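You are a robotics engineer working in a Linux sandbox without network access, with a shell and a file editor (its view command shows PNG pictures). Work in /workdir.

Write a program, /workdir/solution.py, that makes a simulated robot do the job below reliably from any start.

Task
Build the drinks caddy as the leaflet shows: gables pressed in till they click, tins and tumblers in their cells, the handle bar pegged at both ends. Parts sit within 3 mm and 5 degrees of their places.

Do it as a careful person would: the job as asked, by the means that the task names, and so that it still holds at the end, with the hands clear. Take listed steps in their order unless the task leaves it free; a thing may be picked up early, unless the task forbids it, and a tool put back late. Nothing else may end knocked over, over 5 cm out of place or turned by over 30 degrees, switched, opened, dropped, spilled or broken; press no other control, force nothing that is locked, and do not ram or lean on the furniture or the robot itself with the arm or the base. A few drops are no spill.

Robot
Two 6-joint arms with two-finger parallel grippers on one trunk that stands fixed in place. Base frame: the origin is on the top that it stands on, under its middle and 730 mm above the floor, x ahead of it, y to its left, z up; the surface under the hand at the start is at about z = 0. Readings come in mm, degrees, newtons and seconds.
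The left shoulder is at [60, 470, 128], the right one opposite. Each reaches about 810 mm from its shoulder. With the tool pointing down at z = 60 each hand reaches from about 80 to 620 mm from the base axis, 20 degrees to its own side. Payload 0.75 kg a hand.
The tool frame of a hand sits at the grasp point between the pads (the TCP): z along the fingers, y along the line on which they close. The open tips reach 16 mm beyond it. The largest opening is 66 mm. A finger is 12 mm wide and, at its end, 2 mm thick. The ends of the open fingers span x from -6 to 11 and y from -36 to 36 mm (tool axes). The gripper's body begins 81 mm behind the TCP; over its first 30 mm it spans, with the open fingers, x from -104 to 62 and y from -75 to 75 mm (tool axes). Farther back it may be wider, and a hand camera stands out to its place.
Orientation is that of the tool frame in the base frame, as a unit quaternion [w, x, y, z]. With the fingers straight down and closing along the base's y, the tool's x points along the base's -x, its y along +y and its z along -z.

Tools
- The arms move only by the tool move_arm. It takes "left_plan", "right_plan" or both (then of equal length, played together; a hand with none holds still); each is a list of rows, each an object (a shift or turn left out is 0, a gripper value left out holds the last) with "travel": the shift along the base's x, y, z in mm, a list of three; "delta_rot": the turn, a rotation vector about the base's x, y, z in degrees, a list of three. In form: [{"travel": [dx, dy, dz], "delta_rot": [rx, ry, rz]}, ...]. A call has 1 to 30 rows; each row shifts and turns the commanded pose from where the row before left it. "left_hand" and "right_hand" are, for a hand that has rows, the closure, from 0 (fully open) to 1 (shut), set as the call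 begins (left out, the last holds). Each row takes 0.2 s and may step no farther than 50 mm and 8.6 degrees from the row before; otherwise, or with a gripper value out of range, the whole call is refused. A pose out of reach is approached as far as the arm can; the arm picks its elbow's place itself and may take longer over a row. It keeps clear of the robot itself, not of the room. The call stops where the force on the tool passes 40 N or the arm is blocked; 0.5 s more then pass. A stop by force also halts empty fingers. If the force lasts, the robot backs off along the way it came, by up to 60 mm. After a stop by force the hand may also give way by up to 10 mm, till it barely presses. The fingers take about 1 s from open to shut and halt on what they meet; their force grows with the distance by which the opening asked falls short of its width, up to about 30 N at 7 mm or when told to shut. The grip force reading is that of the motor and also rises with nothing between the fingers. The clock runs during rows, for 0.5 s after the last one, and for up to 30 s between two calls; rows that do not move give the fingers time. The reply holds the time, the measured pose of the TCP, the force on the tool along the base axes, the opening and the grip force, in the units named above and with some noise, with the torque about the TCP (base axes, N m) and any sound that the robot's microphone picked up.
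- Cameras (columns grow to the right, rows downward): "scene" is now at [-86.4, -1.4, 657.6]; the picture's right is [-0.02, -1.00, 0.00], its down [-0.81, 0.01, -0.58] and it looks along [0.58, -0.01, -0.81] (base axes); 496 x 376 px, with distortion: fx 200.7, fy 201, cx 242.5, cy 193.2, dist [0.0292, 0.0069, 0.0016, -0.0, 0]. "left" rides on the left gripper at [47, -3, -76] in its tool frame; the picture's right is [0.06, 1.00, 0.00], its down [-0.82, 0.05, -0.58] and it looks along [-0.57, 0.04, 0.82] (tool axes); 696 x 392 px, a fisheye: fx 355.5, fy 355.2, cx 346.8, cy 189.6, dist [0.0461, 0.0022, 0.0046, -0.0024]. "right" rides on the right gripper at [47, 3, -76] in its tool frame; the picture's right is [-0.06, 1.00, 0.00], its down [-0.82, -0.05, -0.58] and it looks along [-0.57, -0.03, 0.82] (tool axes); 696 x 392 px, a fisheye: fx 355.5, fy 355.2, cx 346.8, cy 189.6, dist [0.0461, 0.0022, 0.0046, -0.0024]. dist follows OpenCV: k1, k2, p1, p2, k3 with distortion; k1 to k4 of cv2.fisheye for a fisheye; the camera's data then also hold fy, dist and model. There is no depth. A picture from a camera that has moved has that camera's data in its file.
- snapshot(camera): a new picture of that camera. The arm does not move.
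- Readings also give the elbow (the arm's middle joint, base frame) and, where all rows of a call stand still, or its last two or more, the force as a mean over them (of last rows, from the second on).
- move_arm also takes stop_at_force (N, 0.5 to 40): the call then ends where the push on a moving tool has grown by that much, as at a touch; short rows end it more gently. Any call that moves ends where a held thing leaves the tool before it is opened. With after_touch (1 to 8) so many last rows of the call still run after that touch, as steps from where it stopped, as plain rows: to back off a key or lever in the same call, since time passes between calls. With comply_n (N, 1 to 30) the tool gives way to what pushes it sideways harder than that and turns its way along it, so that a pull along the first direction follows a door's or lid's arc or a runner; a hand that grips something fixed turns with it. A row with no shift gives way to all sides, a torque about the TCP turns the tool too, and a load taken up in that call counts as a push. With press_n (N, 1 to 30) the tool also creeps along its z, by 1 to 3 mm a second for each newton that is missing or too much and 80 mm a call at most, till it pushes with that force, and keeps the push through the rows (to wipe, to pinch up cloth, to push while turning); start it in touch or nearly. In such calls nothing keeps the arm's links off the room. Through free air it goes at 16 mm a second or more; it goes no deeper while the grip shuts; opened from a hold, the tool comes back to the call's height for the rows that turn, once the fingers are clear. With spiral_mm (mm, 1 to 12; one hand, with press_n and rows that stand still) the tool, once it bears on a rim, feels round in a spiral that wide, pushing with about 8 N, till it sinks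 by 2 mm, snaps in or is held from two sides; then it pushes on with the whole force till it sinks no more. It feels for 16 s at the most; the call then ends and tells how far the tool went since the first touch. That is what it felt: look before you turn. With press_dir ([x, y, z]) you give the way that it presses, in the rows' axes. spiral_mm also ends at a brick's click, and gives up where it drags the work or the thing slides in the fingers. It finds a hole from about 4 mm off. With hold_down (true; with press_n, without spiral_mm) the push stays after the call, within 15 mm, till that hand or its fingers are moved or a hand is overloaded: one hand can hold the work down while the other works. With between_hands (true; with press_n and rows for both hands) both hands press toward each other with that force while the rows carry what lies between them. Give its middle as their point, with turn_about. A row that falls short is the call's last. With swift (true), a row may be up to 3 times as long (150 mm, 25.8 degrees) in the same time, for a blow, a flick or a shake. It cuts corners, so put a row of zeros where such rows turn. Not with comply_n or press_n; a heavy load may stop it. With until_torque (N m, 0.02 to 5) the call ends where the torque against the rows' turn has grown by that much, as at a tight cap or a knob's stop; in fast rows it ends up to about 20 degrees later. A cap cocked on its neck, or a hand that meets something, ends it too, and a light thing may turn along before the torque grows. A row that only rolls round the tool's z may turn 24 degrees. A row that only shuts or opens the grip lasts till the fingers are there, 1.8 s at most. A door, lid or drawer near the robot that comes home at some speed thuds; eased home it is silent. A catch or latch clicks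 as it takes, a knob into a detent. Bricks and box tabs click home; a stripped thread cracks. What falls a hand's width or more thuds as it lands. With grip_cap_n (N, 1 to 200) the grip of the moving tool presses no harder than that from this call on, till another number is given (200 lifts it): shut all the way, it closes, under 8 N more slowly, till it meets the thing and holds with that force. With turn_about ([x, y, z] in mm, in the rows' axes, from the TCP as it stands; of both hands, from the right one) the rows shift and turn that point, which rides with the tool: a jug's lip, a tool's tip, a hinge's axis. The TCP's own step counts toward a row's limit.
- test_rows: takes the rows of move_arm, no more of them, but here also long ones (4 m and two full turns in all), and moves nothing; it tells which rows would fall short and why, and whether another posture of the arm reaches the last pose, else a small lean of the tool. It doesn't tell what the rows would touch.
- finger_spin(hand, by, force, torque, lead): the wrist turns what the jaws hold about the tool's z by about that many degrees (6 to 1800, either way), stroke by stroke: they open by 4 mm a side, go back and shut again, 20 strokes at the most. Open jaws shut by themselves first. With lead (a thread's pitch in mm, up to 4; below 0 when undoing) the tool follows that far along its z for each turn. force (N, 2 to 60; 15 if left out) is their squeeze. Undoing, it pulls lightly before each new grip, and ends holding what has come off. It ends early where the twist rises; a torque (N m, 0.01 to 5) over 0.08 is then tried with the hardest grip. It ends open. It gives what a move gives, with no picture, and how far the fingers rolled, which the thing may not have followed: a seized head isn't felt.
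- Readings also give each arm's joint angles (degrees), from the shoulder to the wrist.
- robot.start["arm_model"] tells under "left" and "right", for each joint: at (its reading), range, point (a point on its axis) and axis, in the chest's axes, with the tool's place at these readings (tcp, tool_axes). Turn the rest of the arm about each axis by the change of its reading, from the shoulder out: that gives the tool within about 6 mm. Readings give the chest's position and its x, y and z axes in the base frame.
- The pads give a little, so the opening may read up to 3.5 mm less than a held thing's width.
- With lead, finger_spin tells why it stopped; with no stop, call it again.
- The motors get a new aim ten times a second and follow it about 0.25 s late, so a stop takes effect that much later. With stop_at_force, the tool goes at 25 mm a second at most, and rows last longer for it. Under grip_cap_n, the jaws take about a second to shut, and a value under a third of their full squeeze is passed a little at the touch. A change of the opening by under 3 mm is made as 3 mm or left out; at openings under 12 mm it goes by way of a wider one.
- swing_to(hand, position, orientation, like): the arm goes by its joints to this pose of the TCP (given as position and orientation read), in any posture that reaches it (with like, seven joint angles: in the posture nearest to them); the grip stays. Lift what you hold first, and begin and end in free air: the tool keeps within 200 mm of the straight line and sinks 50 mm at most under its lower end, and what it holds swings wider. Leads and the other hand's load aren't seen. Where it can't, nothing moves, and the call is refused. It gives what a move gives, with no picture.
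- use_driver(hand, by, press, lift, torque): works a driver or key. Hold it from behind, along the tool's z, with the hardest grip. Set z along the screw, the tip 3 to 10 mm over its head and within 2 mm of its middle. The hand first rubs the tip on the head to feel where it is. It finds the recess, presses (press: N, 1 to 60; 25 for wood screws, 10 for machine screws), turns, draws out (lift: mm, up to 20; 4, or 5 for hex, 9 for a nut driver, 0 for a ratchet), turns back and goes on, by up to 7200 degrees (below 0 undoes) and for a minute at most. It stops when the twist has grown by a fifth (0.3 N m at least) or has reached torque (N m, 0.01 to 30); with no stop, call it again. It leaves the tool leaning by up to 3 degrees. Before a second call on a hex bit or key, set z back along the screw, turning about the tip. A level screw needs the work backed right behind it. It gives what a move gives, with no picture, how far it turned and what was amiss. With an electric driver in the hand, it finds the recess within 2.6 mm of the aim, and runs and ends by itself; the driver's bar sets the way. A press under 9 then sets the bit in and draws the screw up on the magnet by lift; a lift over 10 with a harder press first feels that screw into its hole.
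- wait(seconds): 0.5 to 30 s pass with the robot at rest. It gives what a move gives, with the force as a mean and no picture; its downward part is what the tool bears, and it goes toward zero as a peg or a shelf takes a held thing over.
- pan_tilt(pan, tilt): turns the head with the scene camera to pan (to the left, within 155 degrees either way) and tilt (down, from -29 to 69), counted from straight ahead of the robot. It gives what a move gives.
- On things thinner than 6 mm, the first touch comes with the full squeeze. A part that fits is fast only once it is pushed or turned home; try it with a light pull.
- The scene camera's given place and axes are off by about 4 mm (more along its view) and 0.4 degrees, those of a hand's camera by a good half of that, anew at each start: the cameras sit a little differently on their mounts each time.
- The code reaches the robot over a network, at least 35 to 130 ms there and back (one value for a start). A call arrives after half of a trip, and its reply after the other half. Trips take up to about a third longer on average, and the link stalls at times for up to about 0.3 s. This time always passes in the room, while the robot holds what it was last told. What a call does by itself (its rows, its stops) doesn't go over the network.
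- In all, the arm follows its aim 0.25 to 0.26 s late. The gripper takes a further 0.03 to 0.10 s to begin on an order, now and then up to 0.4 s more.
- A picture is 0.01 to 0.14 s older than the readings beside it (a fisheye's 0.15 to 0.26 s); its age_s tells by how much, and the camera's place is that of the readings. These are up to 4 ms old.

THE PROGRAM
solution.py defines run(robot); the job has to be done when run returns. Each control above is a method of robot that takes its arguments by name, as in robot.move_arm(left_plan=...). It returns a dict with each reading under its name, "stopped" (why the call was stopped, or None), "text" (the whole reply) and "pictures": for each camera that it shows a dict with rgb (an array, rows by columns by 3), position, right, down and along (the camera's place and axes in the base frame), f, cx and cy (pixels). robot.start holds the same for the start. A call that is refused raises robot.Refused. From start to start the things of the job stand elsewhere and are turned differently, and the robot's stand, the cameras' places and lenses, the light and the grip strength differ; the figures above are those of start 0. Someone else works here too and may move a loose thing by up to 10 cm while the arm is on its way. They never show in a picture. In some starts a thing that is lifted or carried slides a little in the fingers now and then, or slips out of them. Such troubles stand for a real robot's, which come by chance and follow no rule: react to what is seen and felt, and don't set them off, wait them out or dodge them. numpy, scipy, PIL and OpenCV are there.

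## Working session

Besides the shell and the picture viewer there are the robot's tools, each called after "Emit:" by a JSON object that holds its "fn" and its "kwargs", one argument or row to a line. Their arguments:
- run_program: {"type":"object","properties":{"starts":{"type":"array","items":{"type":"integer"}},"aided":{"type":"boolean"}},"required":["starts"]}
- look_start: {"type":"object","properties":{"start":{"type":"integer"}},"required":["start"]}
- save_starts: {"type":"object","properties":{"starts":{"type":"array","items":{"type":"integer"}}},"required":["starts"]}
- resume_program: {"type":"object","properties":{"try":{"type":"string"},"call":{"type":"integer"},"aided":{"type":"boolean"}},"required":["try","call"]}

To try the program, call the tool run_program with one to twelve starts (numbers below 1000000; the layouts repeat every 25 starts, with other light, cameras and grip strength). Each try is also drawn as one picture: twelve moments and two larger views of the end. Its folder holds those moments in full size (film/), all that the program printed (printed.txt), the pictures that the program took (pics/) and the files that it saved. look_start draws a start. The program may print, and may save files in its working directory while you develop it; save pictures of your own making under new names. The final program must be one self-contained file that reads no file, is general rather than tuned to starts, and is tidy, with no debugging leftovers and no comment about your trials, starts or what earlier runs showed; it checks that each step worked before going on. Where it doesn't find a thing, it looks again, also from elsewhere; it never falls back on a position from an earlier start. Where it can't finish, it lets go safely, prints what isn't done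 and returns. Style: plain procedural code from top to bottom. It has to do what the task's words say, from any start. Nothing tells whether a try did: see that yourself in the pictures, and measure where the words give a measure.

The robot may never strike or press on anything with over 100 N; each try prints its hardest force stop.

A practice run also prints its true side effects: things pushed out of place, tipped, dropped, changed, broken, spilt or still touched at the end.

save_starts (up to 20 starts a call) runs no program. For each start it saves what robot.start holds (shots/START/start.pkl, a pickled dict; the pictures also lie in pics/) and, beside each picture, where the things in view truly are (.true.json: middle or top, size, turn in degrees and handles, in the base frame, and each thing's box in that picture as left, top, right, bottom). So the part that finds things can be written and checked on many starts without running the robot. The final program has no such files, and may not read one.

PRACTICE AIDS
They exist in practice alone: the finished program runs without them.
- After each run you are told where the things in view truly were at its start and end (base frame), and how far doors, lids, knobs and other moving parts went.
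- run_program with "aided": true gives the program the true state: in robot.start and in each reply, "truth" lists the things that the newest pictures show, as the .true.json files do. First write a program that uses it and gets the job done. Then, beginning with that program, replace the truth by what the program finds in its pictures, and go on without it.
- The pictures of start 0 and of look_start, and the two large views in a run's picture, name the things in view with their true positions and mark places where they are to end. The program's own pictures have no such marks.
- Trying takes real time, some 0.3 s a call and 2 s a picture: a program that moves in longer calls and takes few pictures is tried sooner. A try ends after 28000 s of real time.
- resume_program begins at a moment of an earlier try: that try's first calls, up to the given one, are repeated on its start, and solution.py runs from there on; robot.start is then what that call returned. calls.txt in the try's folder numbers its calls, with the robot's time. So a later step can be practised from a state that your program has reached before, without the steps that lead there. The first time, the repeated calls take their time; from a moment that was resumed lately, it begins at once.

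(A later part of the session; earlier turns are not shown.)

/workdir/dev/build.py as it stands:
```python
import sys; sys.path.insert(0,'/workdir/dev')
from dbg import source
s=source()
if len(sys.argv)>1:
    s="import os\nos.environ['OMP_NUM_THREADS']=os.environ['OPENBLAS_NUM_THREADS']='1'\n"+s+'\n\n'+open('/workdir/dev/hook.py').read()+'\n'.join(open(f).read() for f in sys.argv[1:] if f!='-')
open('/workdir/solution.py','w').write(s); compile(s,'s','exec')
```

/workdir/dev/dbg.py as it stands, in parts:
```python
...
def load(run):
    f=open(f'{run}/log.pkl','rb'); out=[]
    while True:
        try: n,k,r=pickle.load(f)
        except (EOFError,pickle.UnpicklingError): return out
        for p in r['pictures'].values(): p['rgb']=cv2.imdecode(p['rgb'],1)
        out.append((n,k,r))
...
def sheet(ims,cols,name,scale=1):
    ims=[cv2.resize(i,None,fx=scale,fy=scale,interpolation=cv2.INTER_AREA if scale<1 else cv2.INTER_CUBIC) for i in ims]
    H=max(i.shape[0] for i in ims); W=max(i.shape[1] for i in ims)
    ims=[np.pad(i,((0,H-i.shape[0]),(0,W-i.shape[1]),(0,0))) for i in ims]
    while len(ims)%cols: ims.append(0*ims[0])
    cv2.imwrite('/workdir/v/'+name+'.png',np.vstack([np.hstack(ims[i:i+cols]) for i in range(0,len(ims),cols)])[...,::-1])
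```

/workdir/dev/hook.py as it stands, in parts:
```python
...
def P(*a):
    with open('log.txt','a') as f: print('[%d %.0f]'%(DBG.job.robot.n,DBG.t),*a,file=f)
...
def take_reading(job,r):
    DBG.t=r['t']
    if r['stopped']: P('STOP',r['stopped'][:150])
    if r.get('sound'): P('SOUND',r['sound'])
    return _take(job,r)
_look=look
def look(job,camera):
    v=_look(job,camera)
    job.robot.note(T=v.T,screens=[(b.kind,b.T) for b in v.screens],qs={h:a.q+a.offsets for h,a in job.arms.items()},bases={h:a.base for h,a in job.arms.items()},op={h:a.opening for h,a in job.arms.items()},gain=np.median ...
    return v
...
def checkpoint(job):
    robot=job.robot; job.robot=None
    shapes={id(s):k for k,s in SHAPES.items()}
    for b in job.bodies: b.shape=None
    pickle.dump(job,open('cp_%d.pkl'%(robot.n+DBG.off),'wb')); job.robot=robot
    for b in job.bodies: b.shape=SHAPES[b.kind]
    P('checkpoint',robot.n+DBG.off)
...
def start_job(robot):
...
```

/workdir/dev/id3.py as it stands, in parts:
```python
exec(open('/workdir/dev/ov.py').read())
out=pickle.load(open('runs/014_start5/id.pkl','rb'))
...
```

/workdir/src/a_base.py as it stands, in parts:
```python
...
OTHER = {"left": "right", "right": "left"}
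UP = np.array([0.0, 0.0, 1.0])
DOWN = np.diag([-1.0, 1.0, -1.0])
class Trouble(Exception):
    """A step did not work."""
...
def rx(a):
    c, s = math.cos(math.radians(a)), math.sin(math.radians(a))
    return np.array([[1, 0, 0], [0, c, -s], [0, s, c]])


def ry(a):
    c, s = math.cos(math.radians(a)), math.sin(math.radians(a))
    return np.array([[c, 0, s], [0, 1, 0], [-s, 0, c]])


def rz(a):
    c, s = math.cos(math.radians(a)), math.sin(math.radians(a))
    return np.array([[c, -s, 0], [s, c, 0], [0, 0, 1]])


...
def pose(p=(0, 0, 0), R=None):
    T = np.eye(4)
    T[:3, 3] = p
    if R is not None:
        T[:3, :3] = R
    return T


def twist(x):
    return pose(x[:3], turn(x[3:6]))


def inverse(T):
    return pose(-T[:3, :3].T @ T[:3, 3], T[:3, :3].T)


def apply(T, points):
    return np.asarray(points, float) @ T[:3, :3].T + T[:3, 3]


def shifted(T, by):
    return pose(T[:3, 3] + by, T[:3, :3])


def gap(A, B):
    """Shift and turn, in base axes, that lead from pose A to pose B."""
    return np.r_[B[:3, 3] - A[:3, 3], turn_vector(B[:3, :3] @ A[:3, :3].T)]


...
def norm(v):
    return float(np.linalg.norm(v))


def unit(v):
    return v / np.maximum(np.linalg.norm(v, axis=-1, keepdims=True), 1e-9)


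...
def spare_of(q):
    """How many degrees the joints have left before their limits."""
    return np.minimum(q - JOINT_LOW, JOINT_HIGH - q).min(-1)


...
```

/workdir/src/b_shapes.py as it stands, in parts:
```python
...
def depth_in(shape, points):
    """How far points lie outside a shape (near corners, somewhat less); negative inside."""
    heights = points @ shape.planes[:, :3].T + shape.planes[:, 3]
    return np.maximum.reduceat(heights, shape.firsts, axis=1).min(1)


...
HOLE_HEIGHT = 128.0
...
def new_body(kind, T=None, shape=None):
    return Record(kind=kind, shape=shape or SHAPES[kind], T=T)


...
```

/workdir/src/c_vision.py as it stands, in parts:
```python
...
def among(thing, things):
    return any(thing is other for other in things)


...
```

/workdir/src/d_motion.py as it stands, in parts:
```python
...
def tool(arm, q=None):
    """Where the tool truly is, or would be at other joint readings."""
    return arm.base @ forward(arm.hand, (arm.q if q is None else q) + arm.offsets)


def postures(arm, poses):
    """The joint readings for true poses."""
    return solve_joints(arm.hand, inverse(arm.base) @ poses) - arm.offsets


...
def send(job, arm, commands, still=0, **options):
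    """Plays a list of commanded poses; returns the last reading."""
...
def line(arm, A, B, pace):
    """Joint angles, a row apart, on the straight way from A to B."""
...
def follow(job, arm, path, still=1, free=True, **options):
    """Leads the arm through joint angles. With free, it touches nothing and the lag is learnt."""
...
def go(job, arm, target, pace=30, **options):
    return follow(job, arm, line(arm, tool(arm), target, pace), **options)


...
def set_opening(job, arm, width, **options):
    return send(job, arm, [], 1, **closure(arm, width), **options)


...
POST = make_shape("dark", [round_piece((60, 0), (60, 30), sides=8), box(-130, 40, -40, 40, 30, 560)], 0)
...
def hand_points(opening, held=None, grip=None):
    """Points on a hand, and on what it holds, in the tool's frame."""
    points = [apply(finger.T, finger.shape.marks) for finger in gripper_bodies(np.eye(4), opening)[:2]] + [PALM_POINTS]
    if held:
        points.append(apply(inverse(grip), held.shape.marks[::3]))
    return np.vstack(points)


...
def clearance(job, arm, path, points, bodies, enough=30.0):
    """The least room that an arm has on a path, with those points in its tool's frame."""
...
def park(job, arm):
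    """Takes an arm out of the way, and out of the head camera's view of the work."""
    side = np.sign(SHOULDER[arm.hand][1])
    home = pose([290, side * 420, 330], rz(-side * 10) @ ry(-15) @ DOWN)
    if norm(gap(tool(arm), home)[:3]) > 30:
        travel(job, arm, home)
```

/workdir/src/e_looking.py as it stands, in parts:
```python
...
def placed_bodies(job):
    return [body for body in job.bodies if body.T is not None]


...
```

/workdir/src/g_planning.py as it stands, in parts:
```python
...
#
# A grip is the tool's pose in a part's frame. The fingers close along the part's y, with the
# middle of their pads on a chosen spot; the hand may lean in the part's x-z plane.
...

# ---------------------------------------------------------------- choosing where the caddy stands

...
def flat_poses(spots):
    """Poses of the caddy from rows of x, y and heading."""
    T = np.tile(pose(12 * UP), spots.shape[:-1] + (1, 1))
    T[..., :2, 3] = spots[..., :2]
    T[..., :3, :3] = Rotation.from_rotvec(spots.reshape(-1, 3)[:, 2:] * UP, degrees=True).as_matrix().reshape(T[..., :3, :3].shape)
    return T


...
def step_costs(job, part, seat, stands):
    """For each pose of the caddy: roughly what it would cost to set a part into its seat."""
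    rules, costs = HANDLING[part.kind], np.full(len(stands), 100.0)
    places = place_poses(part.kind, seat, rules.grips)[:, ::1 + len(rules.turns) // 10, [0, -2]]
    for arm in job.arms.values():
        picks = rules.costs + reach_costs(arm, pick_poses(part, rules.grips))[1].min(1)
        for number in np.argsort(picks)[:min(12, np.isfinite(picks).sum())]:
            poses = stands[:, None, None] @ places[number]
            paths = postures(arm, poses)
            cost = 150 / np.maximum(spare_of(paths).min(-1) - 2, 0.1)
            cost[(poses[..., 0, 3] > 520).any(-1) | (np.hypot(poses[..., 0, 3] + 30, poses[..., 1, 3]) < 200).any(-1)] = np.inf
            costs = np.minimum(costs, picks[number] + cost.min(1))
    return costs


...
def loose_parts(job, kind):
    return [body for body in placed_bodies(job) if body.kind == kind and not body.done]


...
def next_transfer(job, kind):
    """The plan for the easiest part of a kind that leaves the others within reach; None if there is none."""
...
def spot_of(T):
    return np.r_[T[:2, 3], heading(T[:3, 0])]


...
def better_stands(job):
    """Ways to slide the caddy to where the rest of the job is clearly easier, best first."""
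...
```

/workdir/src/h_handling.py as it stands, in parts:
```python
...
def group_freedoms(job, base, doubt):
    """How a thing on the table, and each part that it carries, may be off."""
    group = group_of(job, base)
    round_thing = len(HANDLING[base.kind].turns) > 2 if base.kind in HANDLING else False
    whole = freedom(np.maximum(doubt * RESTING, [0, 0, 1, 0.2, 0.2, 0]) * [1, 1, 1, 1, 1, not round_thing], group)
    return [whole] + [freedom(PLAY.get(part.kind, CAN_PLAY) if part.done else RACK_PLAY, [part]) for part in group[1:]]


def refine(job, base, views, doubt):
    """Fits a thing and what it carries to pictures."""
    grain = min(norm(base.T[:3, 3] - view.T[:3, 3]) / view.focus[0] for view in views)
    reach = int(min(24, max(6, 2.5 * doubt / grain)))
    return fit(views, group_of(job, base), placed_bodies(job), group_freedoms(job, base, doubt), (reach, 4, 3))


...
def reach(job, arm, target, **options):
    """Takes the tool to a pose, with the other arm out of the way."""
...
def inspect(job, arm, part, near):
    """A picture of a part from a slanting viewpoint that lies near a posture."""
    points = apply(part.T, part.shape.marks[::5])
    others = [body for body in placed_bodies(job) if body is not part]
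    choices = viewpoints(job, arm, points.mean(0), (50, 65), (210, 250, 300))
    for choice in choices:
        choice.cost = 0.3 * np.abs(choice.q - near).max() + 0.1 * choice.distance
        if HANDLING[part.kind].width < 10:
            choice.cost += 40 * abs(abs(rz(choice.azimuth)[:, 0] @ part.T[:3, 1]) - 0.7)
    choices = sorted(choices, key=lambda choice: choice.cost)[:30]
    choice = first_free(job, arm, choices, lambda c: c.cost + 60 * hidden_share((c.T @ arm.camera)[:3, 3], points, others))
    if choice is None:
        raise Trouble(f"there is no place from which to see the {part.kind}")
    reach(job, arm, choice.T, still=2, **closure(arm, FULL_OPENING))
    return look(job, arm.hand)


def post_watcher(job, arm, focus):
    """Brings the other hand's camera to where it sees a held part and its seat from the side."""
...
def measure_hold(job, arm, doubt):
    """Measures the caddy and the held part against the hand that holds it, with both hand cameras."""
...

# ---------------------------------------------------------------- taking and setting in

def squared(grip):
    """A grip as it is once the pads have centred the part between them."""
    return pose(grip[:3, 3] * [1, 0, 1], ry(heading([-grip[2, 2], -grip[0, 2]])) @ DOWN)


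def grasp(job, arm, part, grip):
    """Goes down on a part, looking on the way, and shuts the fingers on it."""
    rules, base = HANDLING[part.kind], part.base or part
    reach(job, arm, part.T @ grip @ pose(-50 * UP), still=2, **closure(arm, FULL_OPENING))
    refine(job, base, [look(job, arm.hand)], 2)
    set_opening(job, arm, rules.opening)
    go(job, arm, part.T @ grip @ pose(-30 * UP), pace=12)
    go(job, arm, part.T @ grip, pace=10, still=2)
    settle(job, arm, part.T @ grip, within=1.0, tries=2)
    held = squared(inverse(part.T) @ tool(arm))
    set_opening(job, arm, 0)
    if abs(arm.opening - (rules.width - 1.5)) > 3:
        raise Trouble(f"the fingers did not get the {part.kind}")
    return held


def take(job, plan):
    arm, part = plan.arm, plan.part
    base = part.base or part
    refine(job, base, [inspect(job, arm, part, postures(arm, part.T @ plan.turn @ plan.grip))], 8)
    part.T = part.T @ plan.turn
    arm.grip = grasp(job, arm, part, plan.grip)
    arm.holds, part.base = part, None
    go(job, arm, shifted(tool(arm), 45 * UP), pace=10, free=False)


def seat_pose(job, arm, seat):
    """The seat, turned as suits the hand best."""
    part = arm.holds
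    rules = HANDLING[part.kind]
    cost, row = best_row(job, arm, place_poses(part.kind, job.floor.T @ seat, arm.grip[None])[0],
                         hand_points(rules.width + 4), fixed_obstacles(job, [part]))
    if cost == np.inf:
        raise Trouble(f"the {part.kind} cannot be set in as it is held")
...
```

```bash
cd /workdir && grep -v "fit " runs/015_start5/log.txt | cut -c1-260
```

```text
[11 14] walls [760. 600. 900.] [('floor', array([267.,   5.])), ('plate rack', array([160., 269.])), ('rail rack', array([ 303., -270.])), ('bar', array([425., -38.])), ('orange tin', array([335., 215.])), ('lemon tin', array([412., 223.])), ('berry tin', arra
[44 108] left [ 0.58 -0.19 -0.67 -2.34  0.45 -0.89] [ 2.44  2.74  4.42 -0.21  0.27 -0.32] [-0.01  1.26  0.19 -0.01  0.19  0.01  0.11  1.19  0.41  0.08  0.2   0.12 -1.23  1.47  0.78  0.02  0.24  0.06]
[44 108] right [-1.07  0.14  0.23  2.97 -0.22  1.89] [ 0.04  1.9  -4.33 -0.05  0.25  0.05] [-0.02  1.24  0.21 -0.03  0.19 -0.    0.12  1.13  0.43  0.08  0.2   0.12 -0.82  0.15  0.6  -0.1   0.44  0.22]
[44 108] checkpoint 44
[50 118] left [[-1.0, -0.1, 0.5], [0.5, 0.2, -1.2], [0.8, 0.2, -0.1], [0.3, 0.7, 0.2], [0.3, -0.2, 0.3], [-0.1, -0.4, 0.4]]
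[56 128] left [[0.4, 0.5, -0.2], [0.5, 0.6, -0.5], [0.1, -0.6, 1.1], [-1.1, -0.2, -0.8], [0.1, 0.1, -0.2], [-0.2, 0.1, -1.1]]
[62 139] left [[-0.3, 0.3, 0.9], [0.6, -0.9, 1.0], [0.1, -0.4, 0.4], [-0.2, -0.0, 0.3], [-0.1, 0.2, 0.0], [-0.1, -0.1, -1.0]]
[68 150] left [[-1.1, 0.6, -0.4], [0.3, -0.3, 0.1], [0.1, -0.2, -0.0], [0.6, -0.3, -0.4], [0.3, 0.1, 0.1], [0.5, -0.6, -0.3]]
[74 160] left [[-0.2, -0.7, -0.4], [-1.0, 0.1, -0.5], [-0.6, -0.3, 0.7], [-0.3, 0.9, 0.1], [0.1, -0.2, 0.2], [1.0, -0.0, 0.1]]
[80 171] left [[0.5, 0.4, -0.7], [-0.6, -0.1, 2.1], [-0.7, 0.7, 0.3], [-0.2, 0.6, 1.7], [-0.4, 0.6, -0.5], [-0.1, 0.2, -0.4]]
[86 181] left [[1.7, -0.0, 0.7], [-0.8, 0.4, -3.1], [-0.7, 0.2, 1.7], [0.0, -0.6, -2.1], [0.3, -0.0, -0.5], [-0.1, 0.2, -1.3]]
[92 192] left [[0.1, 0.3, 0.2], [-2.0, -0.9, 0.5], [-1.4, -0.5, 1.2], [-0.8, -0.8, 0.0], [-0.4, -0.4, 0.5], [0.5, 0.6, -0.2]]
[98 201] left [[-0.1, 1.1, 0.1], [0.1, -0.9, -1.5], [0.5, -0.3, -0.6], [0.3, -0.6, 0.7], [-0.8, 0.3, 0.7], [-0.6, -1.0, 0.1]]
[104 211] left [[0.6, -0.3, 0.3], [0.7, -0.0, -0.4], [0.2, 0.4, -3.7], [0.2, 0.2, -1.9], [-0.2, -0.2, 1.4], [0.7, 0.2, 0.6]]
[110 220] left [[0.3, -1.4, 0.5], [-0.1, 1.6, -0.8], [-0.1, 0.6, -0.6], [-0.3, 0.7, 0.1], [0.2, 0.4, 0.1], [-0.7, -0.1, 0.6]]
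[116 231] left [[0.9, -0.2, -1.7], [-0.2, 0.3, 0.5], [-0.2, 0.2, 0.2], [-0.8, 0.2, 0.2], [-0.3, -0.1, -0.4], [0.3, -0.1, 1.1]]
[116 231] left rms
 [[0.75 0.63 0.68 0.23 0.22 0.13]
 [0.79 0.7  1.31 0.15 0.11 0.16]
 [0.6  0.41 1.31 0.19 0.11 0.14]
 [0.52 0.55 1.02 0.12 0.11 0.1 ]
 [0.35 0.28 0.55 0.12 0.1  0.14]
 [0.49 0.42 0.72 0.18 0.14 0.2 ]] [-0.02  1.27  0.25  0.    0.14  0.    0.11  1.18  0.41  0.09  0.2   0.12 -1.35  1.74  1.3   0.03  0.12 -0.06]
[123 244] right [[0.8, -1.8, 0.1], [0.1, 0.8, 0.8], [-0.4, 0.5, -0.6], [-0.0, 0.4, 0.1], [-0.3, -0.1, 0.5], [-0.0, -0.9, -0.6]]
[129 254] right [[-0.1, 1.4, -2.2], [-0.5, 0.3, 1.4], [0.2, -0.4, 2.0], [-0.3, -0.4, 0.6], [-0.3, -0.5, -0.5], [0.6, -0.4, -0.3]]
[135 264] right [[0.7, 1.1, 0.1], [-0.9, -0.5, -0.2], [-1.4, -0.6, -1.3], [-0.1, -0.5, -0.9], [-0.4, -0.7, -1.1], [0.6, 0.0, 0.7]]
[141 274] right [[0.8, -0.7, 1.4], [-0.5, 0.7, 0.1], [-0.5, 0.6, -0.1], [0.4, 0.3, 0.5], [0.7, 0.7, 0.2], [-0.0, -0.2, -0.6]]
[147 286] right [[0.8, 1.1, -0.4], [-0.9, -0.7, 0.6], [-0.4, -0.2, 0.6], [-0.2, -0.0, 1.9], [-0.2, 0.1, -1.0], [-0.1, 0.4, -0.3]]
[153 294] right [[-0.5, 0.5, -0.7], [-0.4, 0.1, 0.9], [0.3, -0.3, -0.3], [-0.3, -0.3, -0.3], [-0.4, -0.8, 0.1], [1.2, -0.2, 0.3]]
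[159 304] right [[-0.3, -0.2, -0.4], [-0.2, 0.1, 0.2], [0.1, 0.3, 0.6], [0.7, -0.7, 0.6], [-0.2, -0.6, -0.3], [0.2, -0.4, 0.7]]
[165 314] right [[1.2, -0.3, -0.2], [-1.0, 0.3, 0.5], [0.5, -0.3, -0.0], [-0.4, -0.4, 0.2], [-0.4, -0.1, 0.7], [-0.8, 0.2, -0.8]]
[171 323] right [[0.0, -0.1, -0.7], [0.1, -0.2, -0.5], [-0.2, -0.6, -0.4], [0.3, 0.1, 0.2], [0.2, 0.3, 1.0], [1.5, -0.4, 0.1]]
[177 332] right [[0.6, 1.2, 0.8], [-0.5, -0.1, 0.8], [-0.3, -1.4, -1.5], [-0.7, -1.1, -0.7], [-0.0, -0.2, -0.5], [0.5, 0.5, 0.1]]
[183 342] right [[-0.8, -0.5, -0.6], [-0.1, 0.3, 0.8], [-0.1, -0.3, 0.5], [0.4, -0.3, -0.1], [0.2, -0.1, 0.5], [1.3, 1.3, -0.7]]
[189 351] right [[-0.4, -0.1, 0.4], [0.6, 0.1, -0.3], [-0.0, -0.3, -0.3], [0.8, 0.6, -0.5], [0.0, -0.0, -0.2], [1.0, -0.8, 1.3]]
[189 351] right rms
 [[0.66 0.93 0.89 0.23 0.23 0.21]
 [0.56 0.43 0.68 0.18 0.15 0.17]
 [0.52 0.59 0.89 0.25 0.13 0.18]
 [0.44 0.5  0.73 0.12 0.13 0.1 ]
 [0.33 0.45 0.63 0.11 0.1  0.15]
 [0.83 0.59 0.64 0.23 0.14 0.16]] [-0.02  1.32  0.35 -0.04  0.1  -0.01  0.13  1.15  0.45  0.09  0.19  0.14  0.69 -0.69  2.83 -0.04 -0.05  0.12]
```

```bash
cd /workdir && sed -i 's/^SAG = np.array.*/SAG = np.array([0.0, 1.25, 0.25, 0.0, 0.17, 0.0])/' src/d_motion.py && python - <<'E'
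s=open('src/g_planning.py').read()
a=s.index('# A grip is the tool'); b=s.index('# ---------------------------------------------------------------- choosing where')
s=s[:a]+'''# A grip is the tool's pose in a part's frame. Of each kind's sets of grips, the first is the one with
# which it is set in; the others serve to pick it up where it lies awkwardly, and to hand it over.

PAD = np.array([2.5, 0.0, 10.0])
TILTS = (0, 15, -15, 30, -30, 45, -45)
ALL_ROUND = range(-150, 181, 30)
ACROSS_Z = (rx(90), rx(90) @ rz(180))
ACROSS_X = (rx(90) @ rz(90), rx(90) @ rz(-90))


def grip_set(width, opening, spots, tilts, frames=(np.eye(3),)):
    """Grips that close along a frame's y and lean about it, with the middle of the pads on one of the spots."""
    choices = list(itertools.product(np.array(spots, float), tilts, frames))
    return Record(width=width, opening=opening,
                  grips=np.array([pose(spot, frame @ ry(tilt) @ DOWN) @ pose(-PAD) for spot, tilt, frame in choices]),
                  costs=np.array([0.3 * min(60, abs(tilt - tilts[0])) + 0.4 * norm(np.abs(spot) - np.abs(spots[0]))
                                  for spot, tilt, _ in choices]))


def handling(entry, hover, step, *sets):
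    """The way from a kind's seat to where it first meets the caddy, how far before that it is measured,
    the turns that leave it the same, and its sets of grips."""
    return Record(way=unit(np.array(entry, float)), entry=norm(entry), hover=hover, sets=sets, round=step < 180,
                  turns=np.array([pose(R=rz(angle)) for angle in range(0, 360, step)]))


def face_spots(xs, zs):
    return [(side * x, 0, z) for z in zs for x in xs for side in ((1, -1) if x else (1,))]


def board_handling(entry, spots, edge_spots):
    return handling([0, 0, entry], 20, 180, grip_set(6, 24, spots, TILTS),
                    grip_set(50, 64, [(x, -5, 25) for x in edge_spots], (0, 20, -20), ACROSS_Z),
                    grip_set(6, 24, face_spots((14, 50), (17, 33)), ALL_ROUND))


def can_handling(height):
    return handling([0, 0, 50], 45, 15, grip_set(53, 66, face_spots([0], (height - 16, height - 9)), TILTS + (60, -60)),
                    grip_set(50, 66, face_spots([0], (18, 44, 70)), ALL_ROUND))


HANDLING = {
    "divider": board_handling(11, face_spots((14, 30, 45), (22, 33)), (13, -13)),
    "gable": handling([0, 0, 11], 20, 180, grip_set(6, 24, face_spots([0], [90]), TILTS),
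                      grip_set(42, 60, [(0, -5, 128)], (0, 20, -20), ACROSS_X),
                      grip_set(6, 24, face_spots((0, 20), (20, 60, 100)) + face_spots([52], [25]), ALL_ROUND)),
    "middle rail": board_handling(50, face_spots((0, 12, 52), [33]), (0, 55, -55)),
    "side rail": board_handling(50, face_spots((0, 12, 55), [33]), (0, 60, -60)),
    "orange tin": can_handling(88), "lemon tin": can_handling(88), "berry tin": can_handling(88),
    "tumbler": can_handling(84),
    "bar": handling([-228, 0, 0], 20, 180, grip_set(16, 36, [(-115, 0, 3)], (-35, -25, -45)),
                    grip_set(16, 36, face_spots((0, 60), [2]), TILTS), grip_set(16, 36, [(0, -2, 0)], TILTS, ACROSS_Z)),
    "peg": handling([0, 0, 30], 20, 15, grip_set(16, 28, face_spots([0], (17, 20)), TILTS + (60, -60, 75, -75)),
                    grip_set(52, 64, [(0, -2, 0), (0, -3.5, 0)], (0, 15, -15), ACROSS_Z),
                    grip_set(6, 16, face_spots([0], [-10]), ALL_ROUND), grip_set(16, 28, face_spots([0], [14]), ALL_ROUND)),
}
SEATS = {
    "divider": [pose([x, 0, 0], rz(90)) for x in (-33, 33)],
    "gable": [pose([x, 0, 0], rz(90)) for x in (-99, 99)],
    "middle rail": [pose()],
    "side rail": [pose([0, y, 0]) for y in (-66, 66)],
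    "orange tin": [pose([-66, 33, 0])], "lemon tin": [pose([0, 33, 0])], "berry tin": [pose([66, 33, 0])],
    "tumbler": [pose([x, -33, 0]) for x in (-66, 0, 66)],
    "bar": [pose([0, 0, HOLE_HEIGHT])],
    "peg": [pose([x, 0, HOLE_HEIGHT + 4]) for x in (-111, 111)],
}
CANS = ("orange tin", "lemon tin", "berry tin", "tumbler")
LEAST_ROOM = 1.0


def pick_poses(part, grips):
    """For each grip and turn: the tool's poses before the grasp, at it, and after the lift."""
    T = part.T @ HANDLING[part.kind].turns @ grips[:, None]
    return np.stack([T @ pose(-50 * UP), T, pose(45 * UP) @ T], 2)


def place_poses(kind, seat, grips):
    """For each grip and turn: the tool's poses from before the entry to the seat, and after letting go."""
    rules = HANDLING[kind]
    shorts = np.linspace(rules.entry + rules.hover, 0, 2 + int(rules.entry / 70))
    poses = [seat @ rules.turns @ pose(short * rules.way) @ grips[:, None] for short in shorts]
    return np.stack(poses + [poses[-1] @ pose(-35 * UP)], 2)


def reach_costs(arm, poses):
    """The postures for rows of poses, and for each row a cost that grows near the joints' limits."""
    paths = postures(arm, poses)
    spare = spare_of(paths).min(-1)
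    smooth = np.abs(np.diff(paths, axis=-2)).max((-1, -2), initial=0) < 45
    return paths, np.where((spare > 3) & smooth, 150 / np.maximum(spare, 1), np.inf)


def best_row(job, arm, poses, points, bodies):
    """The cost and the number of the row of poses that is easiest to reach and leaves most room."""
    paths, costs = reach_costs(arm, poses)
    best = (np.inf, 0)
    for row in np.argsort(costs):
        if costs[row] >= best[0]:
            break
        room = clearance(job, arm, paths[row], points, bodies, 10)
        if room > LEAST_ROOM:
            best = min(best, (costs[row] + 60 / room - 6, row))
    return best


def fixed_obstacles(job, but):
    return [body for body in placed_bodies(job) if not among(body, but)] + [new_body("post", np.eye(4), POST)]


def fits_round(part, grip, opening):
    return depth_in(part.shape, apply(grip, hand_points(opening))).min() > LEAST_ROOM


def place_cost(job, arm, part, seat, grip):
    """What it costs to set a part in with a grip, and how it is best turned in its seat."""
    rules = HANDLING[part.kind]
    cost, row = best_row(job, arm, place_poses(part.kind, job.floor.T @ seat, grip[None])[0],
                         hand_points(rules.sets[0].width + 4), fixed_obstacles(job, [part]))
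    return cost, rules.turns[row]


def plan_transfer(job, part, seat):
    """The best arm, grip and turn for taking a part and setting it into a seat; None if there is none."""
    rules, bodies = HANDLING[part.kind], fixed_obstacles(job, [part])
    hold = rules.sets[0]
    picks, places = pick_poses(part, hold.grips), place_poses(part.kind, job.floor.T @ seat, hold.grips)
    bounds = [(cost, arm.hand, number) for arm in job.arms.values() for number, cost in
              enumerate(hold.costs + reach_costs(arm, picks)[1].min(1) + reach_costs(arm, places)[1].min(1))]
    best = Record(cost=np.inf)
    for bound, hand, number in sorted(bounds):
        if bound >= best.cost:
            break
        arm, grip = job.arms[hand], hold.grips[number]
        if not fits_round(part, grip, hold.opening):
            continue
        cost, row = best_row(job, arm, picks[number], hand_points(hold.opening), bodies)
        if cost < np.inf:
            cost += hold.costs[number] + place_cost(job, arm, part, seat, grip)[0]
        if cost < best.cost:
            best = Record(cost=cost, part=part, seat=seat, arm=arm, hold=hold, grip=grip, turn=rules.turns[row])
    return best if best.cost < np.inf else None


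'''+s[b:]
s=s.replace('''    rules, costs = HANDLING[part.kind], np.full(len(stands), 100.0)
    places = place_poses(part.kind, seat, rules.grips)[:, ::1 + len(rules.turns) // 10, [0, -2]]
    for arm in job.arms.values():
        picks = rules.costs + reach_costs(arm, pick_poses(part, rules.grips))[1].min(1)
''','''    hold, costs = HANDLING[part.kind].sets[0], np.full(len(stands), 100.0)
    places = place_poses(part.kind, seat, hold.grips)[:, ::1 + 2 * HANDLING[part.kind].round, [0, -2]]
    for arm in job.arms.values():
        picks = hold.costs + reach_costs(arm, pick_poses(part, hold.grips))[1].min(1)
''')
open('src/g_planning.py','w').write(s)

s=open('src/h_handling.py').read()
s=s.replace('''    round_thing = len(HANDLING[base.kind].turns) > 2 if base.kind in HANDLING else False
''','''    round_thing = base.kind in HANDLING and HANDLING[base.kind].round
''').replace("if HANDLING[part.kind].width < 10:","if not HANDLING[part.kind].round:")
a=s.index('# ---------------------------------------------------------------- taking and')
s=s[:a]+'''# ---------------------------------------------------------------- taking and setting in

def grasp(job, arm, part, hold, grip):
    """Goes the last stretch to a part and shuts the fingers on it."""
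    set_opening(job, arm, hold.opening)
    target = part.T @ grip
    for back, pace in ((24, 12), (8, 8), (0, 4)):
        if go(job, arm, target @ pose(-back * UP), pace)["stopped"]:
            raise Trouble(f"the fingers met something on their way to the {part.kind}")
    off = gap(np.eye(4), inverse(target) @ tool(arm))
    set_opening(job, arm, 0)
    if abs(arm.opening - (hold.width - 1.5)) > 3.5:
        raise Trouble(f"the fingers did not get the {part.kind}")
    arm.holds, arm.hold, arm.grip = part, hold, grip @ twist(off * [1, 0, 1, 0, 1, 0])
    part.base, part.done = None, False


def take(job, plan):
    arm, part = plan.arm, plan.part
    base = part.base or part
    refine(job, base, [inspect(job, arm, part, postures(arm, part.T @ plan.turn @ plan.grip))], 8)
    reach(job, arm, part.T @ plan.turn @ plan.grip @ pose(-50 * UP), still=2)
    refine(job, base, [look(job, arm.hand)], 2)
    part.T = part.T @ plan.turn
    grasp(job, arm, part, plan.hold, plan.grip)
    go(job, arm, shifted(tool(arm), 45 * UP), 10, free=False)


def seated_tool(job, arm, seat, short):
    """The tool's pose with the held part that far short of its seat."""
    return job.floor.T @ seat @ pose(short * HANDLING[arm.holds.kind].way) @ arm.grip


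def short_of(job, part, seat):
    return apply(inverse(job.floor.T @ seat), part.T[:3, 3]) @ HANDLING[part.kind].way


def advance(job, arm, seat, short, pace, free=False):
    """Leads the held part along its way; tells by how much it stays behind."""
    go(job, arm, seated_tool(job, arm, seat, short), pace, free=free)
    return short_of(job, arm.holds, seat) - short


def line_up(job, arm, seat):
    """Brings the held part to just before its seat."""
    rules = HANDLING[arm.holds.kind]
    reach(job, arm, seated_tool(job, arm, seat, rules.entry + rules.hover), still=2)
    post_watcher(job, arm, apply(job.floor.T @ seat, rules.entry * rules.way))
    measure_hold(job, arm, 4)
    advance(job, arm, seat, rules.entry + 8, 8, free=True)
    measure_hold(job, arm, 1.5)
    for beyond in (4.5, 2):
        advance(job, arm, seat, rules.entry + beyond, 3, free=True)


def feel_in(job, arm, seat, width, force=10):
    way = -(job.floor.T @ seat)[:3, :3] @ HANDLING[arm.holds.kind].way
    return send(job, arm, [], 5, press_n=force, spiral_mm=width, press_dir=way.tolist())


def let_go(job, arm):
    arm.holds = None
    set_opening(job, arm, arm.opening + 7)
    go(job, arm, tool(arm) @ pose(-35 * UP), 10, free=False)
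'''
open('src/h_handling.py','w').write(s)
s=open('dev/hook.py').read()
s=s.replace("    if r.get('sound'): P('SOUND',r['sound'])\n","    for k in r:\n        if 'sound' in k or 'hear' in k or 'micro' in k: P('SOUND',k,r[k])\n    for l in r['text'].split('\\n'):\n        if 'click' in l or 'thud' in l: P('TEXT',l[:200])\n")
open('dev/hook.py','w').write(s)
E
cat > dev/x2.py <<'E'
def rel(job,part,seat): return gap(np.eye(4),inverse(job.floor.T@seat)@part.T)
def run(robot):
  job=start_job(robot)
  try:
    for kind in ('divider','divider','gable','gable','middle rail','side rail','side rail'):
        if not loose_parts(job,kind): continue
        plan=next_transfer(job,kind)
        if plan is None: P('no plan',kind); continue
        arm,part=plan.arm,plan.part; P('plan',kind,arm.hand,plan.cost)
        take(job,plan); P('grip',gap(plan.grip,arm.grip),arm.opening); g0=arm.grip
        seat=plan.seat@place_cost(job,arm,part,plan.seat,arm.grip)[1]; line_up(job,arm,seat); P('in hand',gap(g0,arm.grip),'rel',rel(job,part,seat),arm.force)
        e=HANDLING[kind].entry
        for d in ([4] if e<20 else [40,29,18,5]):
            lag=advance(job,arm,seat,d,3 if d>e-12 else 5); P('at',d,rel(job,part,seat),arm.force)
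            if lag>3.5:
                r=feel_in(job,arm,seat,3); P('spiral',rel(job,part,seat),arm.force); break
        advance(job,arm,seat,-2,3); P('at end',rel(job,part,seat),arm.force)
        if kind=='gable':
            measure_hold(job,arm,1.5); P('seen',rel(job,part,seat))
            r=send(job,arm,[],10,press_n=30,press_dir=[0,0,-1]); P('press',rel(job,part,seat),arm.force,list(r)[14:])
        measure_hold(job,arm,1.5); P('seen',rel(job,part,seat))
        if sum(b.done for b in job.bodies)==0:
            part.done=True; part.seat=plan.seat; part.base=job.floor
            way=next(better_stands(job),None)
            if way is not None:
                park(job,job.arms[OTHER[arm.hand]])
                P('drag',spot_of(job.floor.T),way[-1]); rl=inverse(job.floor.T)@tool(arm); Ts=flat_poses(way); 
                path=[]; T=tool(arm)
                for F in Ts[[7,15]]: F=shifted(F,(job.floor.T[2,3]-12-2)*UP); path+=line(arm,T,F@rl,8); T=F@rl
                follow(job,arm,path,free=False,still=2); job.floor.T=tool(arm)@inverse(rl); P('dragged',spot_of(job.floor.T),job.floor.T[2,3],arm.force,arm.opening)
        part.done=True; part.seat=plan.seat; part.base=job.floor
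        let_go(job,arm); r=refine(job,job.floor,[look(job,arm.hand)],3); P('after',rel(job,part,seat),spot_of(job.floor.T))
        checkpoint(job)
    for a in job.arms.values(): park(job,a)
  except Exception: P(traceback.format_exc())
E
python dev/build.py dev/x2.py; echo /workdir/runs/015_start5/cp_44.pkl > dev/resume.txt
```

```text
(no output)
```

Emit:
{"fn": "resume_program", "kwargs": {
  "try": "015_start5",
  "call": 44
}}

```text
start 5: the program ran to its end; ended at 279 s after 90 calls; force stops 0; side effects: none; picture: runs/016_start5/film.png
truly, at the start (base frame, mm): caddy floor middle [263.0, 2.0, 6.0], turned 1.0 degrees; divider middle [165.0, 247.0, 41.0], turned -66.0 degrees; side rail middle [210.0, -261.0, 35.0], turned -97.0 degrees; handle peg middle [352.0, -249.0, 40.0], turned 83.0 degrees; divider middle [184.0, 206.0, 41.0], turned -66.0 degrees; side rail middle [254.0, -267.0, 35.0], turned -97.0 degrees; handle peg middle [305.0, -403.0, 26.0], turned 176.0 degrees; middle rail middle [299.0, -272.0, 35.0], turned -97.0 degrees; handle bar middle [418.0, -42.0, 8.0], turned -95.0 degrees; orange powder tin middle [330.0, 212.0, 44.0], turned -76.0 degrees; steel tumbler middle [491.0, -187.0, 42.0], turned 90.0 degrees; lemon powder tin middle [407.0, 221.0, 44.0], turned -96.0 degrees; steel tumbler middle [496.0, -278.0, 42.0], turned -127.0 degrees; berry powder tin middle [407.0, 324.0, 44.0], turned -31.0 degrees; steel tumbler middle [461.0, -449.0, 42.0], turned -74.0 degrees; gable middle [128.0, 329.0, 89.0], turned -66.0 degrees
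truly, at the end (base frame, mm): caddy floor middle [247.0, 1.0, 6.0], turned 36.0 degrees; divider middle [221.0, -19.0, 32.0], turned 36.0 degrees; side rail middle [210.0, -261.0, 35.0], turned -97.0 degrees; handle peg middle [352.0, -249.0, 40.0], turned 83.0 degrees; divider middle [274.0, 21.0, 32.0], turned 37.0 degrees; side rail middle [254.0, -267.0, 35.0], turned -97.0 degrees; handle peg middle [305.0, -403.0, 26.0], turned 176.0 degrees; middle rail middle [299.0, -272.0, 35.0], turned -97.0 degrees; handle bar middle [420.0, -43.0, 8.0], turned -96.0 degrees; orange powder tin middle [326.0, 214.0, 44.0], turned -72.0 degrees; steel tumbler middle [491.0, -187.0, 42.0], turned 90.0 degrees; lemon powder tin middle [407.0, 221.0, 44.0], turned -96.0 degrees; steel tumbler middle [496.0, -278.0, 42.0], turned -127.0 degrees; berry powder tin middle [407.0, 324.0, 44.0], turned -31.0 degrees; steel tumbler middle [461.0, -449.0, 42.0], turned -74.0 degrees; gable middle [402.0, 141.0, 10.0], turned -79.0 degrees
```

```bash
cd /workdir && cut -c1-220 runs/016_start5/log.txt
```

```text
[0 0] plan divider left 12.174571749358613
[2 114] fit 1 refine plate rack 0.68 divider 0.76 divider 0.83 gable 0.80 gable 0.79 maxerr 3.4
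[4 117] fit 2 refine plate rack 0.34 divider 0.75 divider 0.72 gable 0.74 gable 0.00 maxerr 0.6
[10 127] grip [0.26 0.   0.08 0.   0.12 0.  ] 5.2
[14 134] fit 3 measure_hold floor 0.91 divider 0.69 maxerr 0.8
[17 136] fit 4 measure_hold floor 0.94 divider 0.66 maxerr 0.4
[19 139] in hand [-1.5  -0.26  0.1  -0.67 -0.04  0.06] rel [-0.6  -0.34 12.34 -0.17  0.11 -0.09] [-0.4 -1.3  2.5]
[20 141] at 4 [ 0.55  1.11  5.78  0.25 -0.15 -0.01] [ 1.7 -2.1  3.8]
[21 143] at end [ 0.27  0.85  0.13  0.27 -0.05 -0.02] [ 1.3 -2.   7.4]
[23 143] fit 5 measure_hold floor 0.94 divider 0.70 maxerr 0.4
[23 143] seen [-0.09  0.23  0.23  0.05  0.18 -0.16]
[24 147] drag [262.76   2.83   1.67] [245.   0.  40.]
[25 152] dragged [244.6    0.17  39.3 ] 11.756472518763104 [  6.1 -11.8  -2.9] 5.2
[28 155] fit 6 refine floor 0.69 divider 0.77 maxerr 1.2
[28 155] after [ 0.72  0.6  -0.    0.17  0.15 -0.13] [243.45   0.61  38.17]
[28 155] checkpoint 72
[28 155] plan divider left 28.429968604478898
[30 160] fit 7 refine plate rack 0.47 divider 0.78 gable 0.79 gable 0.81 maxerr 1.6
[32 166] fit 8 refine plate rack 0.44 divider 0.85 gable 0.46 gable 0.83 maxerr 0.5
[38 175] grip [ 0.41  0.   -0.71  0.   -0.22  0.  ] 5.2
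[44 196] fit 9 measure_hold floor 0.97 divider 0.58 divider 0.62 maxerr 1.9
[47 198] fit 10 measure_hold floor 0.94 divider 0.75 divider 0.60 maxerr 0.7
[49 200] in hand [-0.42 -0.28  0.1   0.26 -0.14 -0.  ] rel [-0.29  0.03 13.21  0.21  0.22  0.09] [-0.4 -1.6  2.2]
[50 202] at 4 [-0.6   0.9   4.56  0.38  0.34 -0.03] [-0.4 -1.9  3.6]
[51 204] at end [-1.31  1.17  0.18  0.29  0.5  -0.11] [-1.1 -0.3 11.1]
[53 204] fit 11 measure_hold floor 0.91 divider 0.71 divider 0.78 maxerr 0.7
[53 204] seen [-0.4  -0.43 -0.04  0.2   0.12 -0.12]
[56 207] fit 12 refine floor 0.81 divider 0.50 divider 0.73 maxerr 0.6
[56 207] after [-0.39 -0.41 -0.05 -0.09  0.12 -0.15] [245.04   0.3   37.64]
[56 207] checkpoint 100
[56 207] plan gable left 23.33328843213598
[58 211] fit 13 refine plate rack 0.44 gable 0.58 gable 0.68 maxerr 0.9
[61 217] fit 14 refine plate rack 0.37 gable 0.72 gable 0.86 maxerr 0.5
[67 227] grip [ 0.11  0.   -0.19  0.    0.09  0.  ] 4.9
[72 239] fit 15 measure_hold floor 0.94 divider 0.61 divider 0.85 gable 0.76 maxerr 1.0
[75 241] fit 16 measure_hold floor 0.62 divider 0.17 divider 0.50 gable 0.53 maxerr 1.0
[77 245] in hand [-0.47 -0.19  0.56 -0.71  0.28 -0.15] rel [ 3.54 -1.98  8.75 -0.17 -0.91 -0.07] [ 0.1 -0.9 16.2]
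[78 247] at 4 [ 6.65 -2.19  8.45 -0.45 -2.18 -0.23] [-5.6  6.7 12.2]
[79 264] spiral [ 5.8  -2.33  5.99 -0.39 -1.61  0.32] [  8.3 -12.6  12.6]
[80 266] at end [ 6.6  -1.22  4.13 -0.25 -2.25 -0.18] [ 2.3 -6.6 26.7]
[82 266] fit 17 measure_hold floor 0.00 divider 0.00 divider 0.00 gable 0.56 maxerr 0.8
[82 266] seen [ 5.3  14.03  0.39 -0.55 -1.92  0.13]
[83 269] press [ 6.32 14.34 -0.98 -0.5  -2.18  0.26] [-1.2  0.8 29.5] ['right_force', 'right_mean force', 'right_ft_torque', 'right_grip_width', 'right_gripper_force', 'right_joint angles', 'right_elbow', "left joints al
[85 269] fit 18 measure_hold floor 0.00 divider 0.00 divider 0.00 gable 0.00 maxerr 0.4
[85 269] seen [-3.23  9.58 -0.   -0.55 -2.33  0.34]
[88 272] fit 19 refine floor 0.00 divider 0.00 divider 0.00 gable 0.00 maxerr 0.0
[88 272] after [-3.23  9.58 -0.   -0.55 -2.33  0.34] [245.14  -0.5   56.98]
[88 272] checkpoint 132
[88 272] no plan gable
[88 272] no plan middle rail
[88 272] no plan side rail
[88 272] no plan side rail
```

View /workdir/runs/016_start5/film.png

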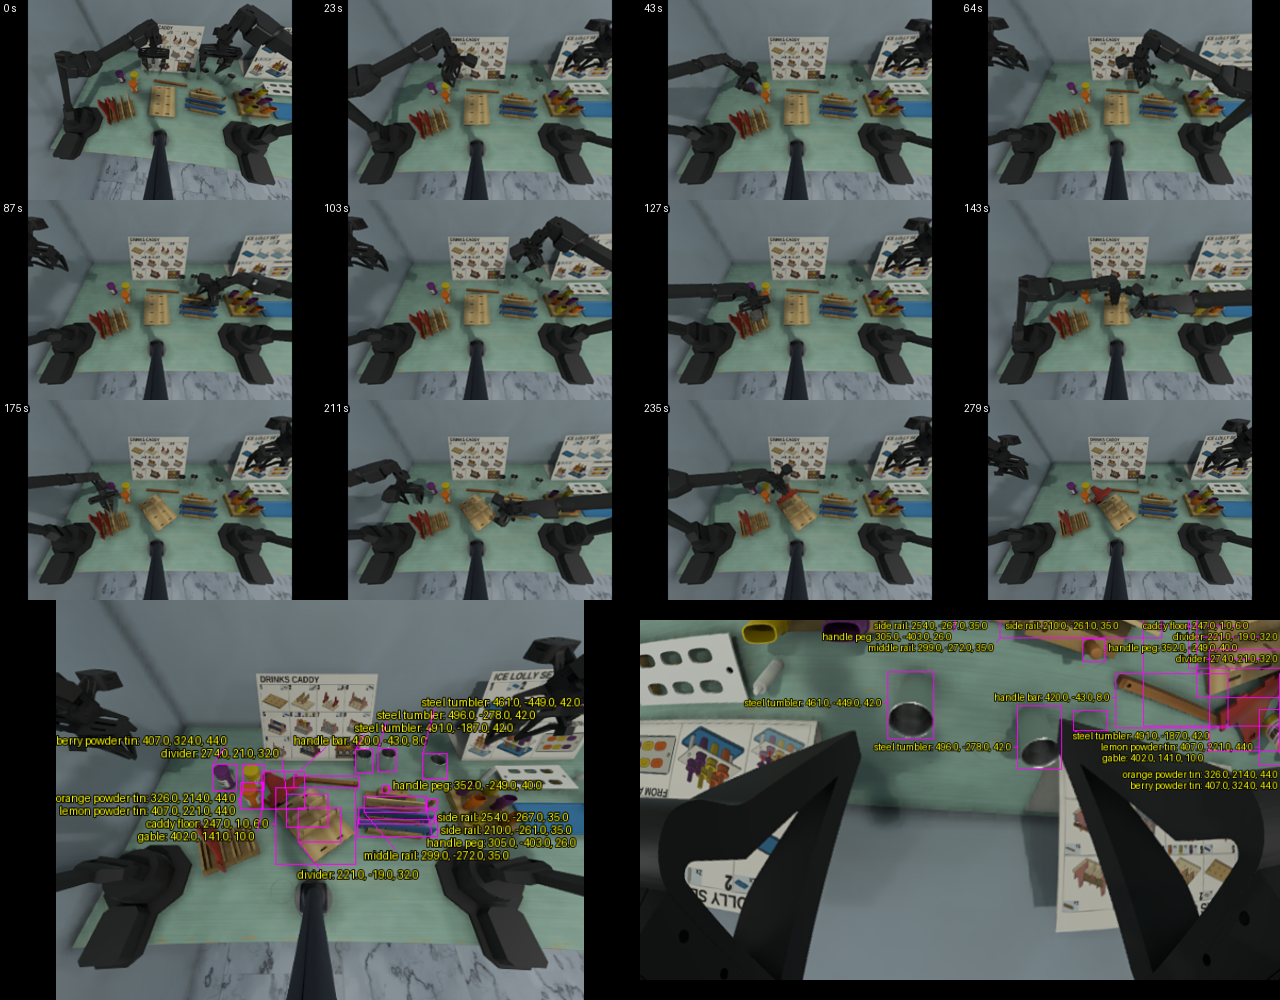

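```bash
cd /workdir && export OMP_NUM_THREADS=1 && cat > dev/fs.py <<'E'
import sys,glob,cv2,numpy as np
sys.path.insert(0,'/workdir/dev'); from dbg import sheet
run=glob.glob('/workdir/runs/'+sys.argv[1]+'*')[0]; ims=[]
sc=0.5
for n in sys.argv[2:]:
    if n.startswith('s'): sc=float(n[1:]); continue
    for f in sorted(glob.glob(run+'/fits/%03d_*'%int(n.split('.')[0]))):
        if '.' in n and f.split('/')[-1].split('_')[1]!=n.split('.')[1]: continue
        im=cv2.imread(f)[...,::-1].copy(); cv2.putText(im,f.split('/')[-1][:-4],(10,40),0,1.2,(255,255,0),2); ims.append(im)
sheet(ims,2 if sc>0.4 and len(ims)>1 else min(3,len(ims)),'fs',sc)
E
python dev/fs.py 016 15 16 17; sed -n 116,126p runs/016_start5/calls.txt | cut -c1-200
```

```text
116 239.0 s snapshot
117 240.8 s move_arm
118 240.8 s snapshot
119 240.9 s snapshot
120 242.8 s move_arm
121 244.6 s move_arm
122 246.7 s move_arm
123 263.5 s move_arm
124 265.8 s move_arm
125 265.9 s snapshot
126 265.9 s snapshot
```

View /workdir/v/fs.png

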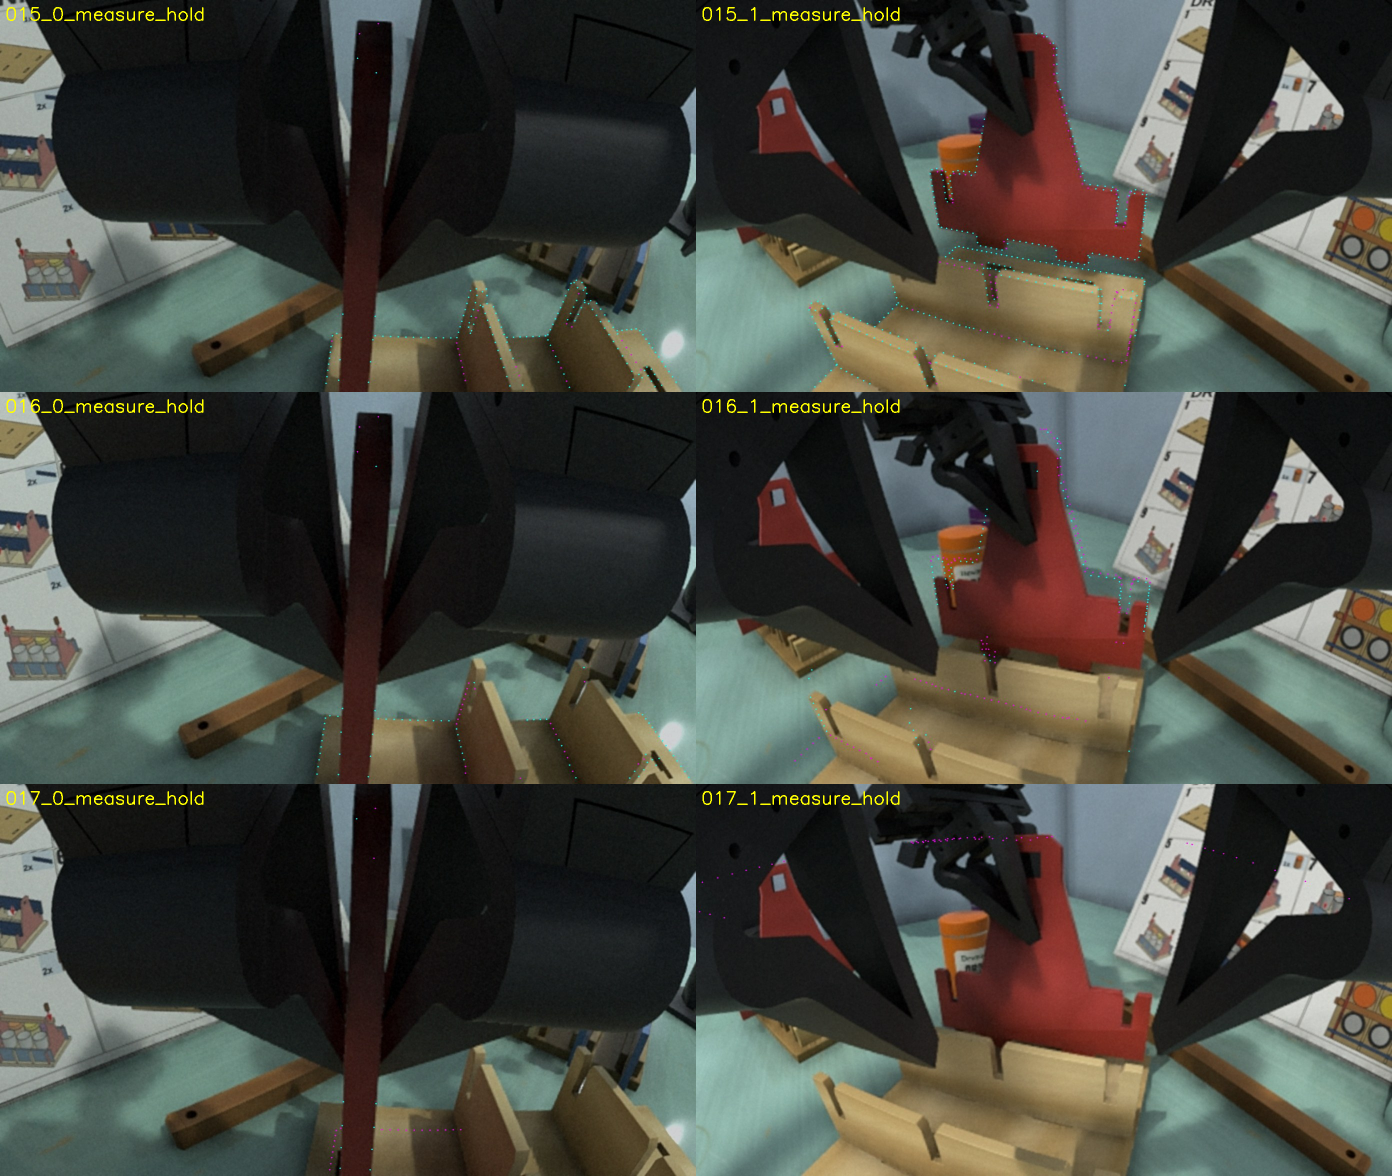

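```bash
cd /workdir && export OMP_NUM_THREADS=1 && python - <<'E'
exec(open('/workdir/dev/ov.py').read())
for f in ('cp_72','cp_100','cp_132'):
    j=pickle.load(open(f'runs/016_start5/{f}.pkl','rb')); R=j.floor.T[:3,:3]; print(f,np.abs(R@R.T-np.eye(3)).max())
s=open('src/a_base.py').read()
s=s.replace("    return pose(-T[:3, :3].T @ T[:3, 3], T[:3, :3].T)","    return np.linalg.inv(T)")
open('src/a_base.py','w').write(s)
E
python dev/build.py dev/x2.py; echo /workdir/runs/016_start5/cp_72.pkl > dev/resume.txt
```

```text
cp_72 4.65863347898221e-10
cp_100 0.0002475406214963449
cp_132 0.9999999527551117
```

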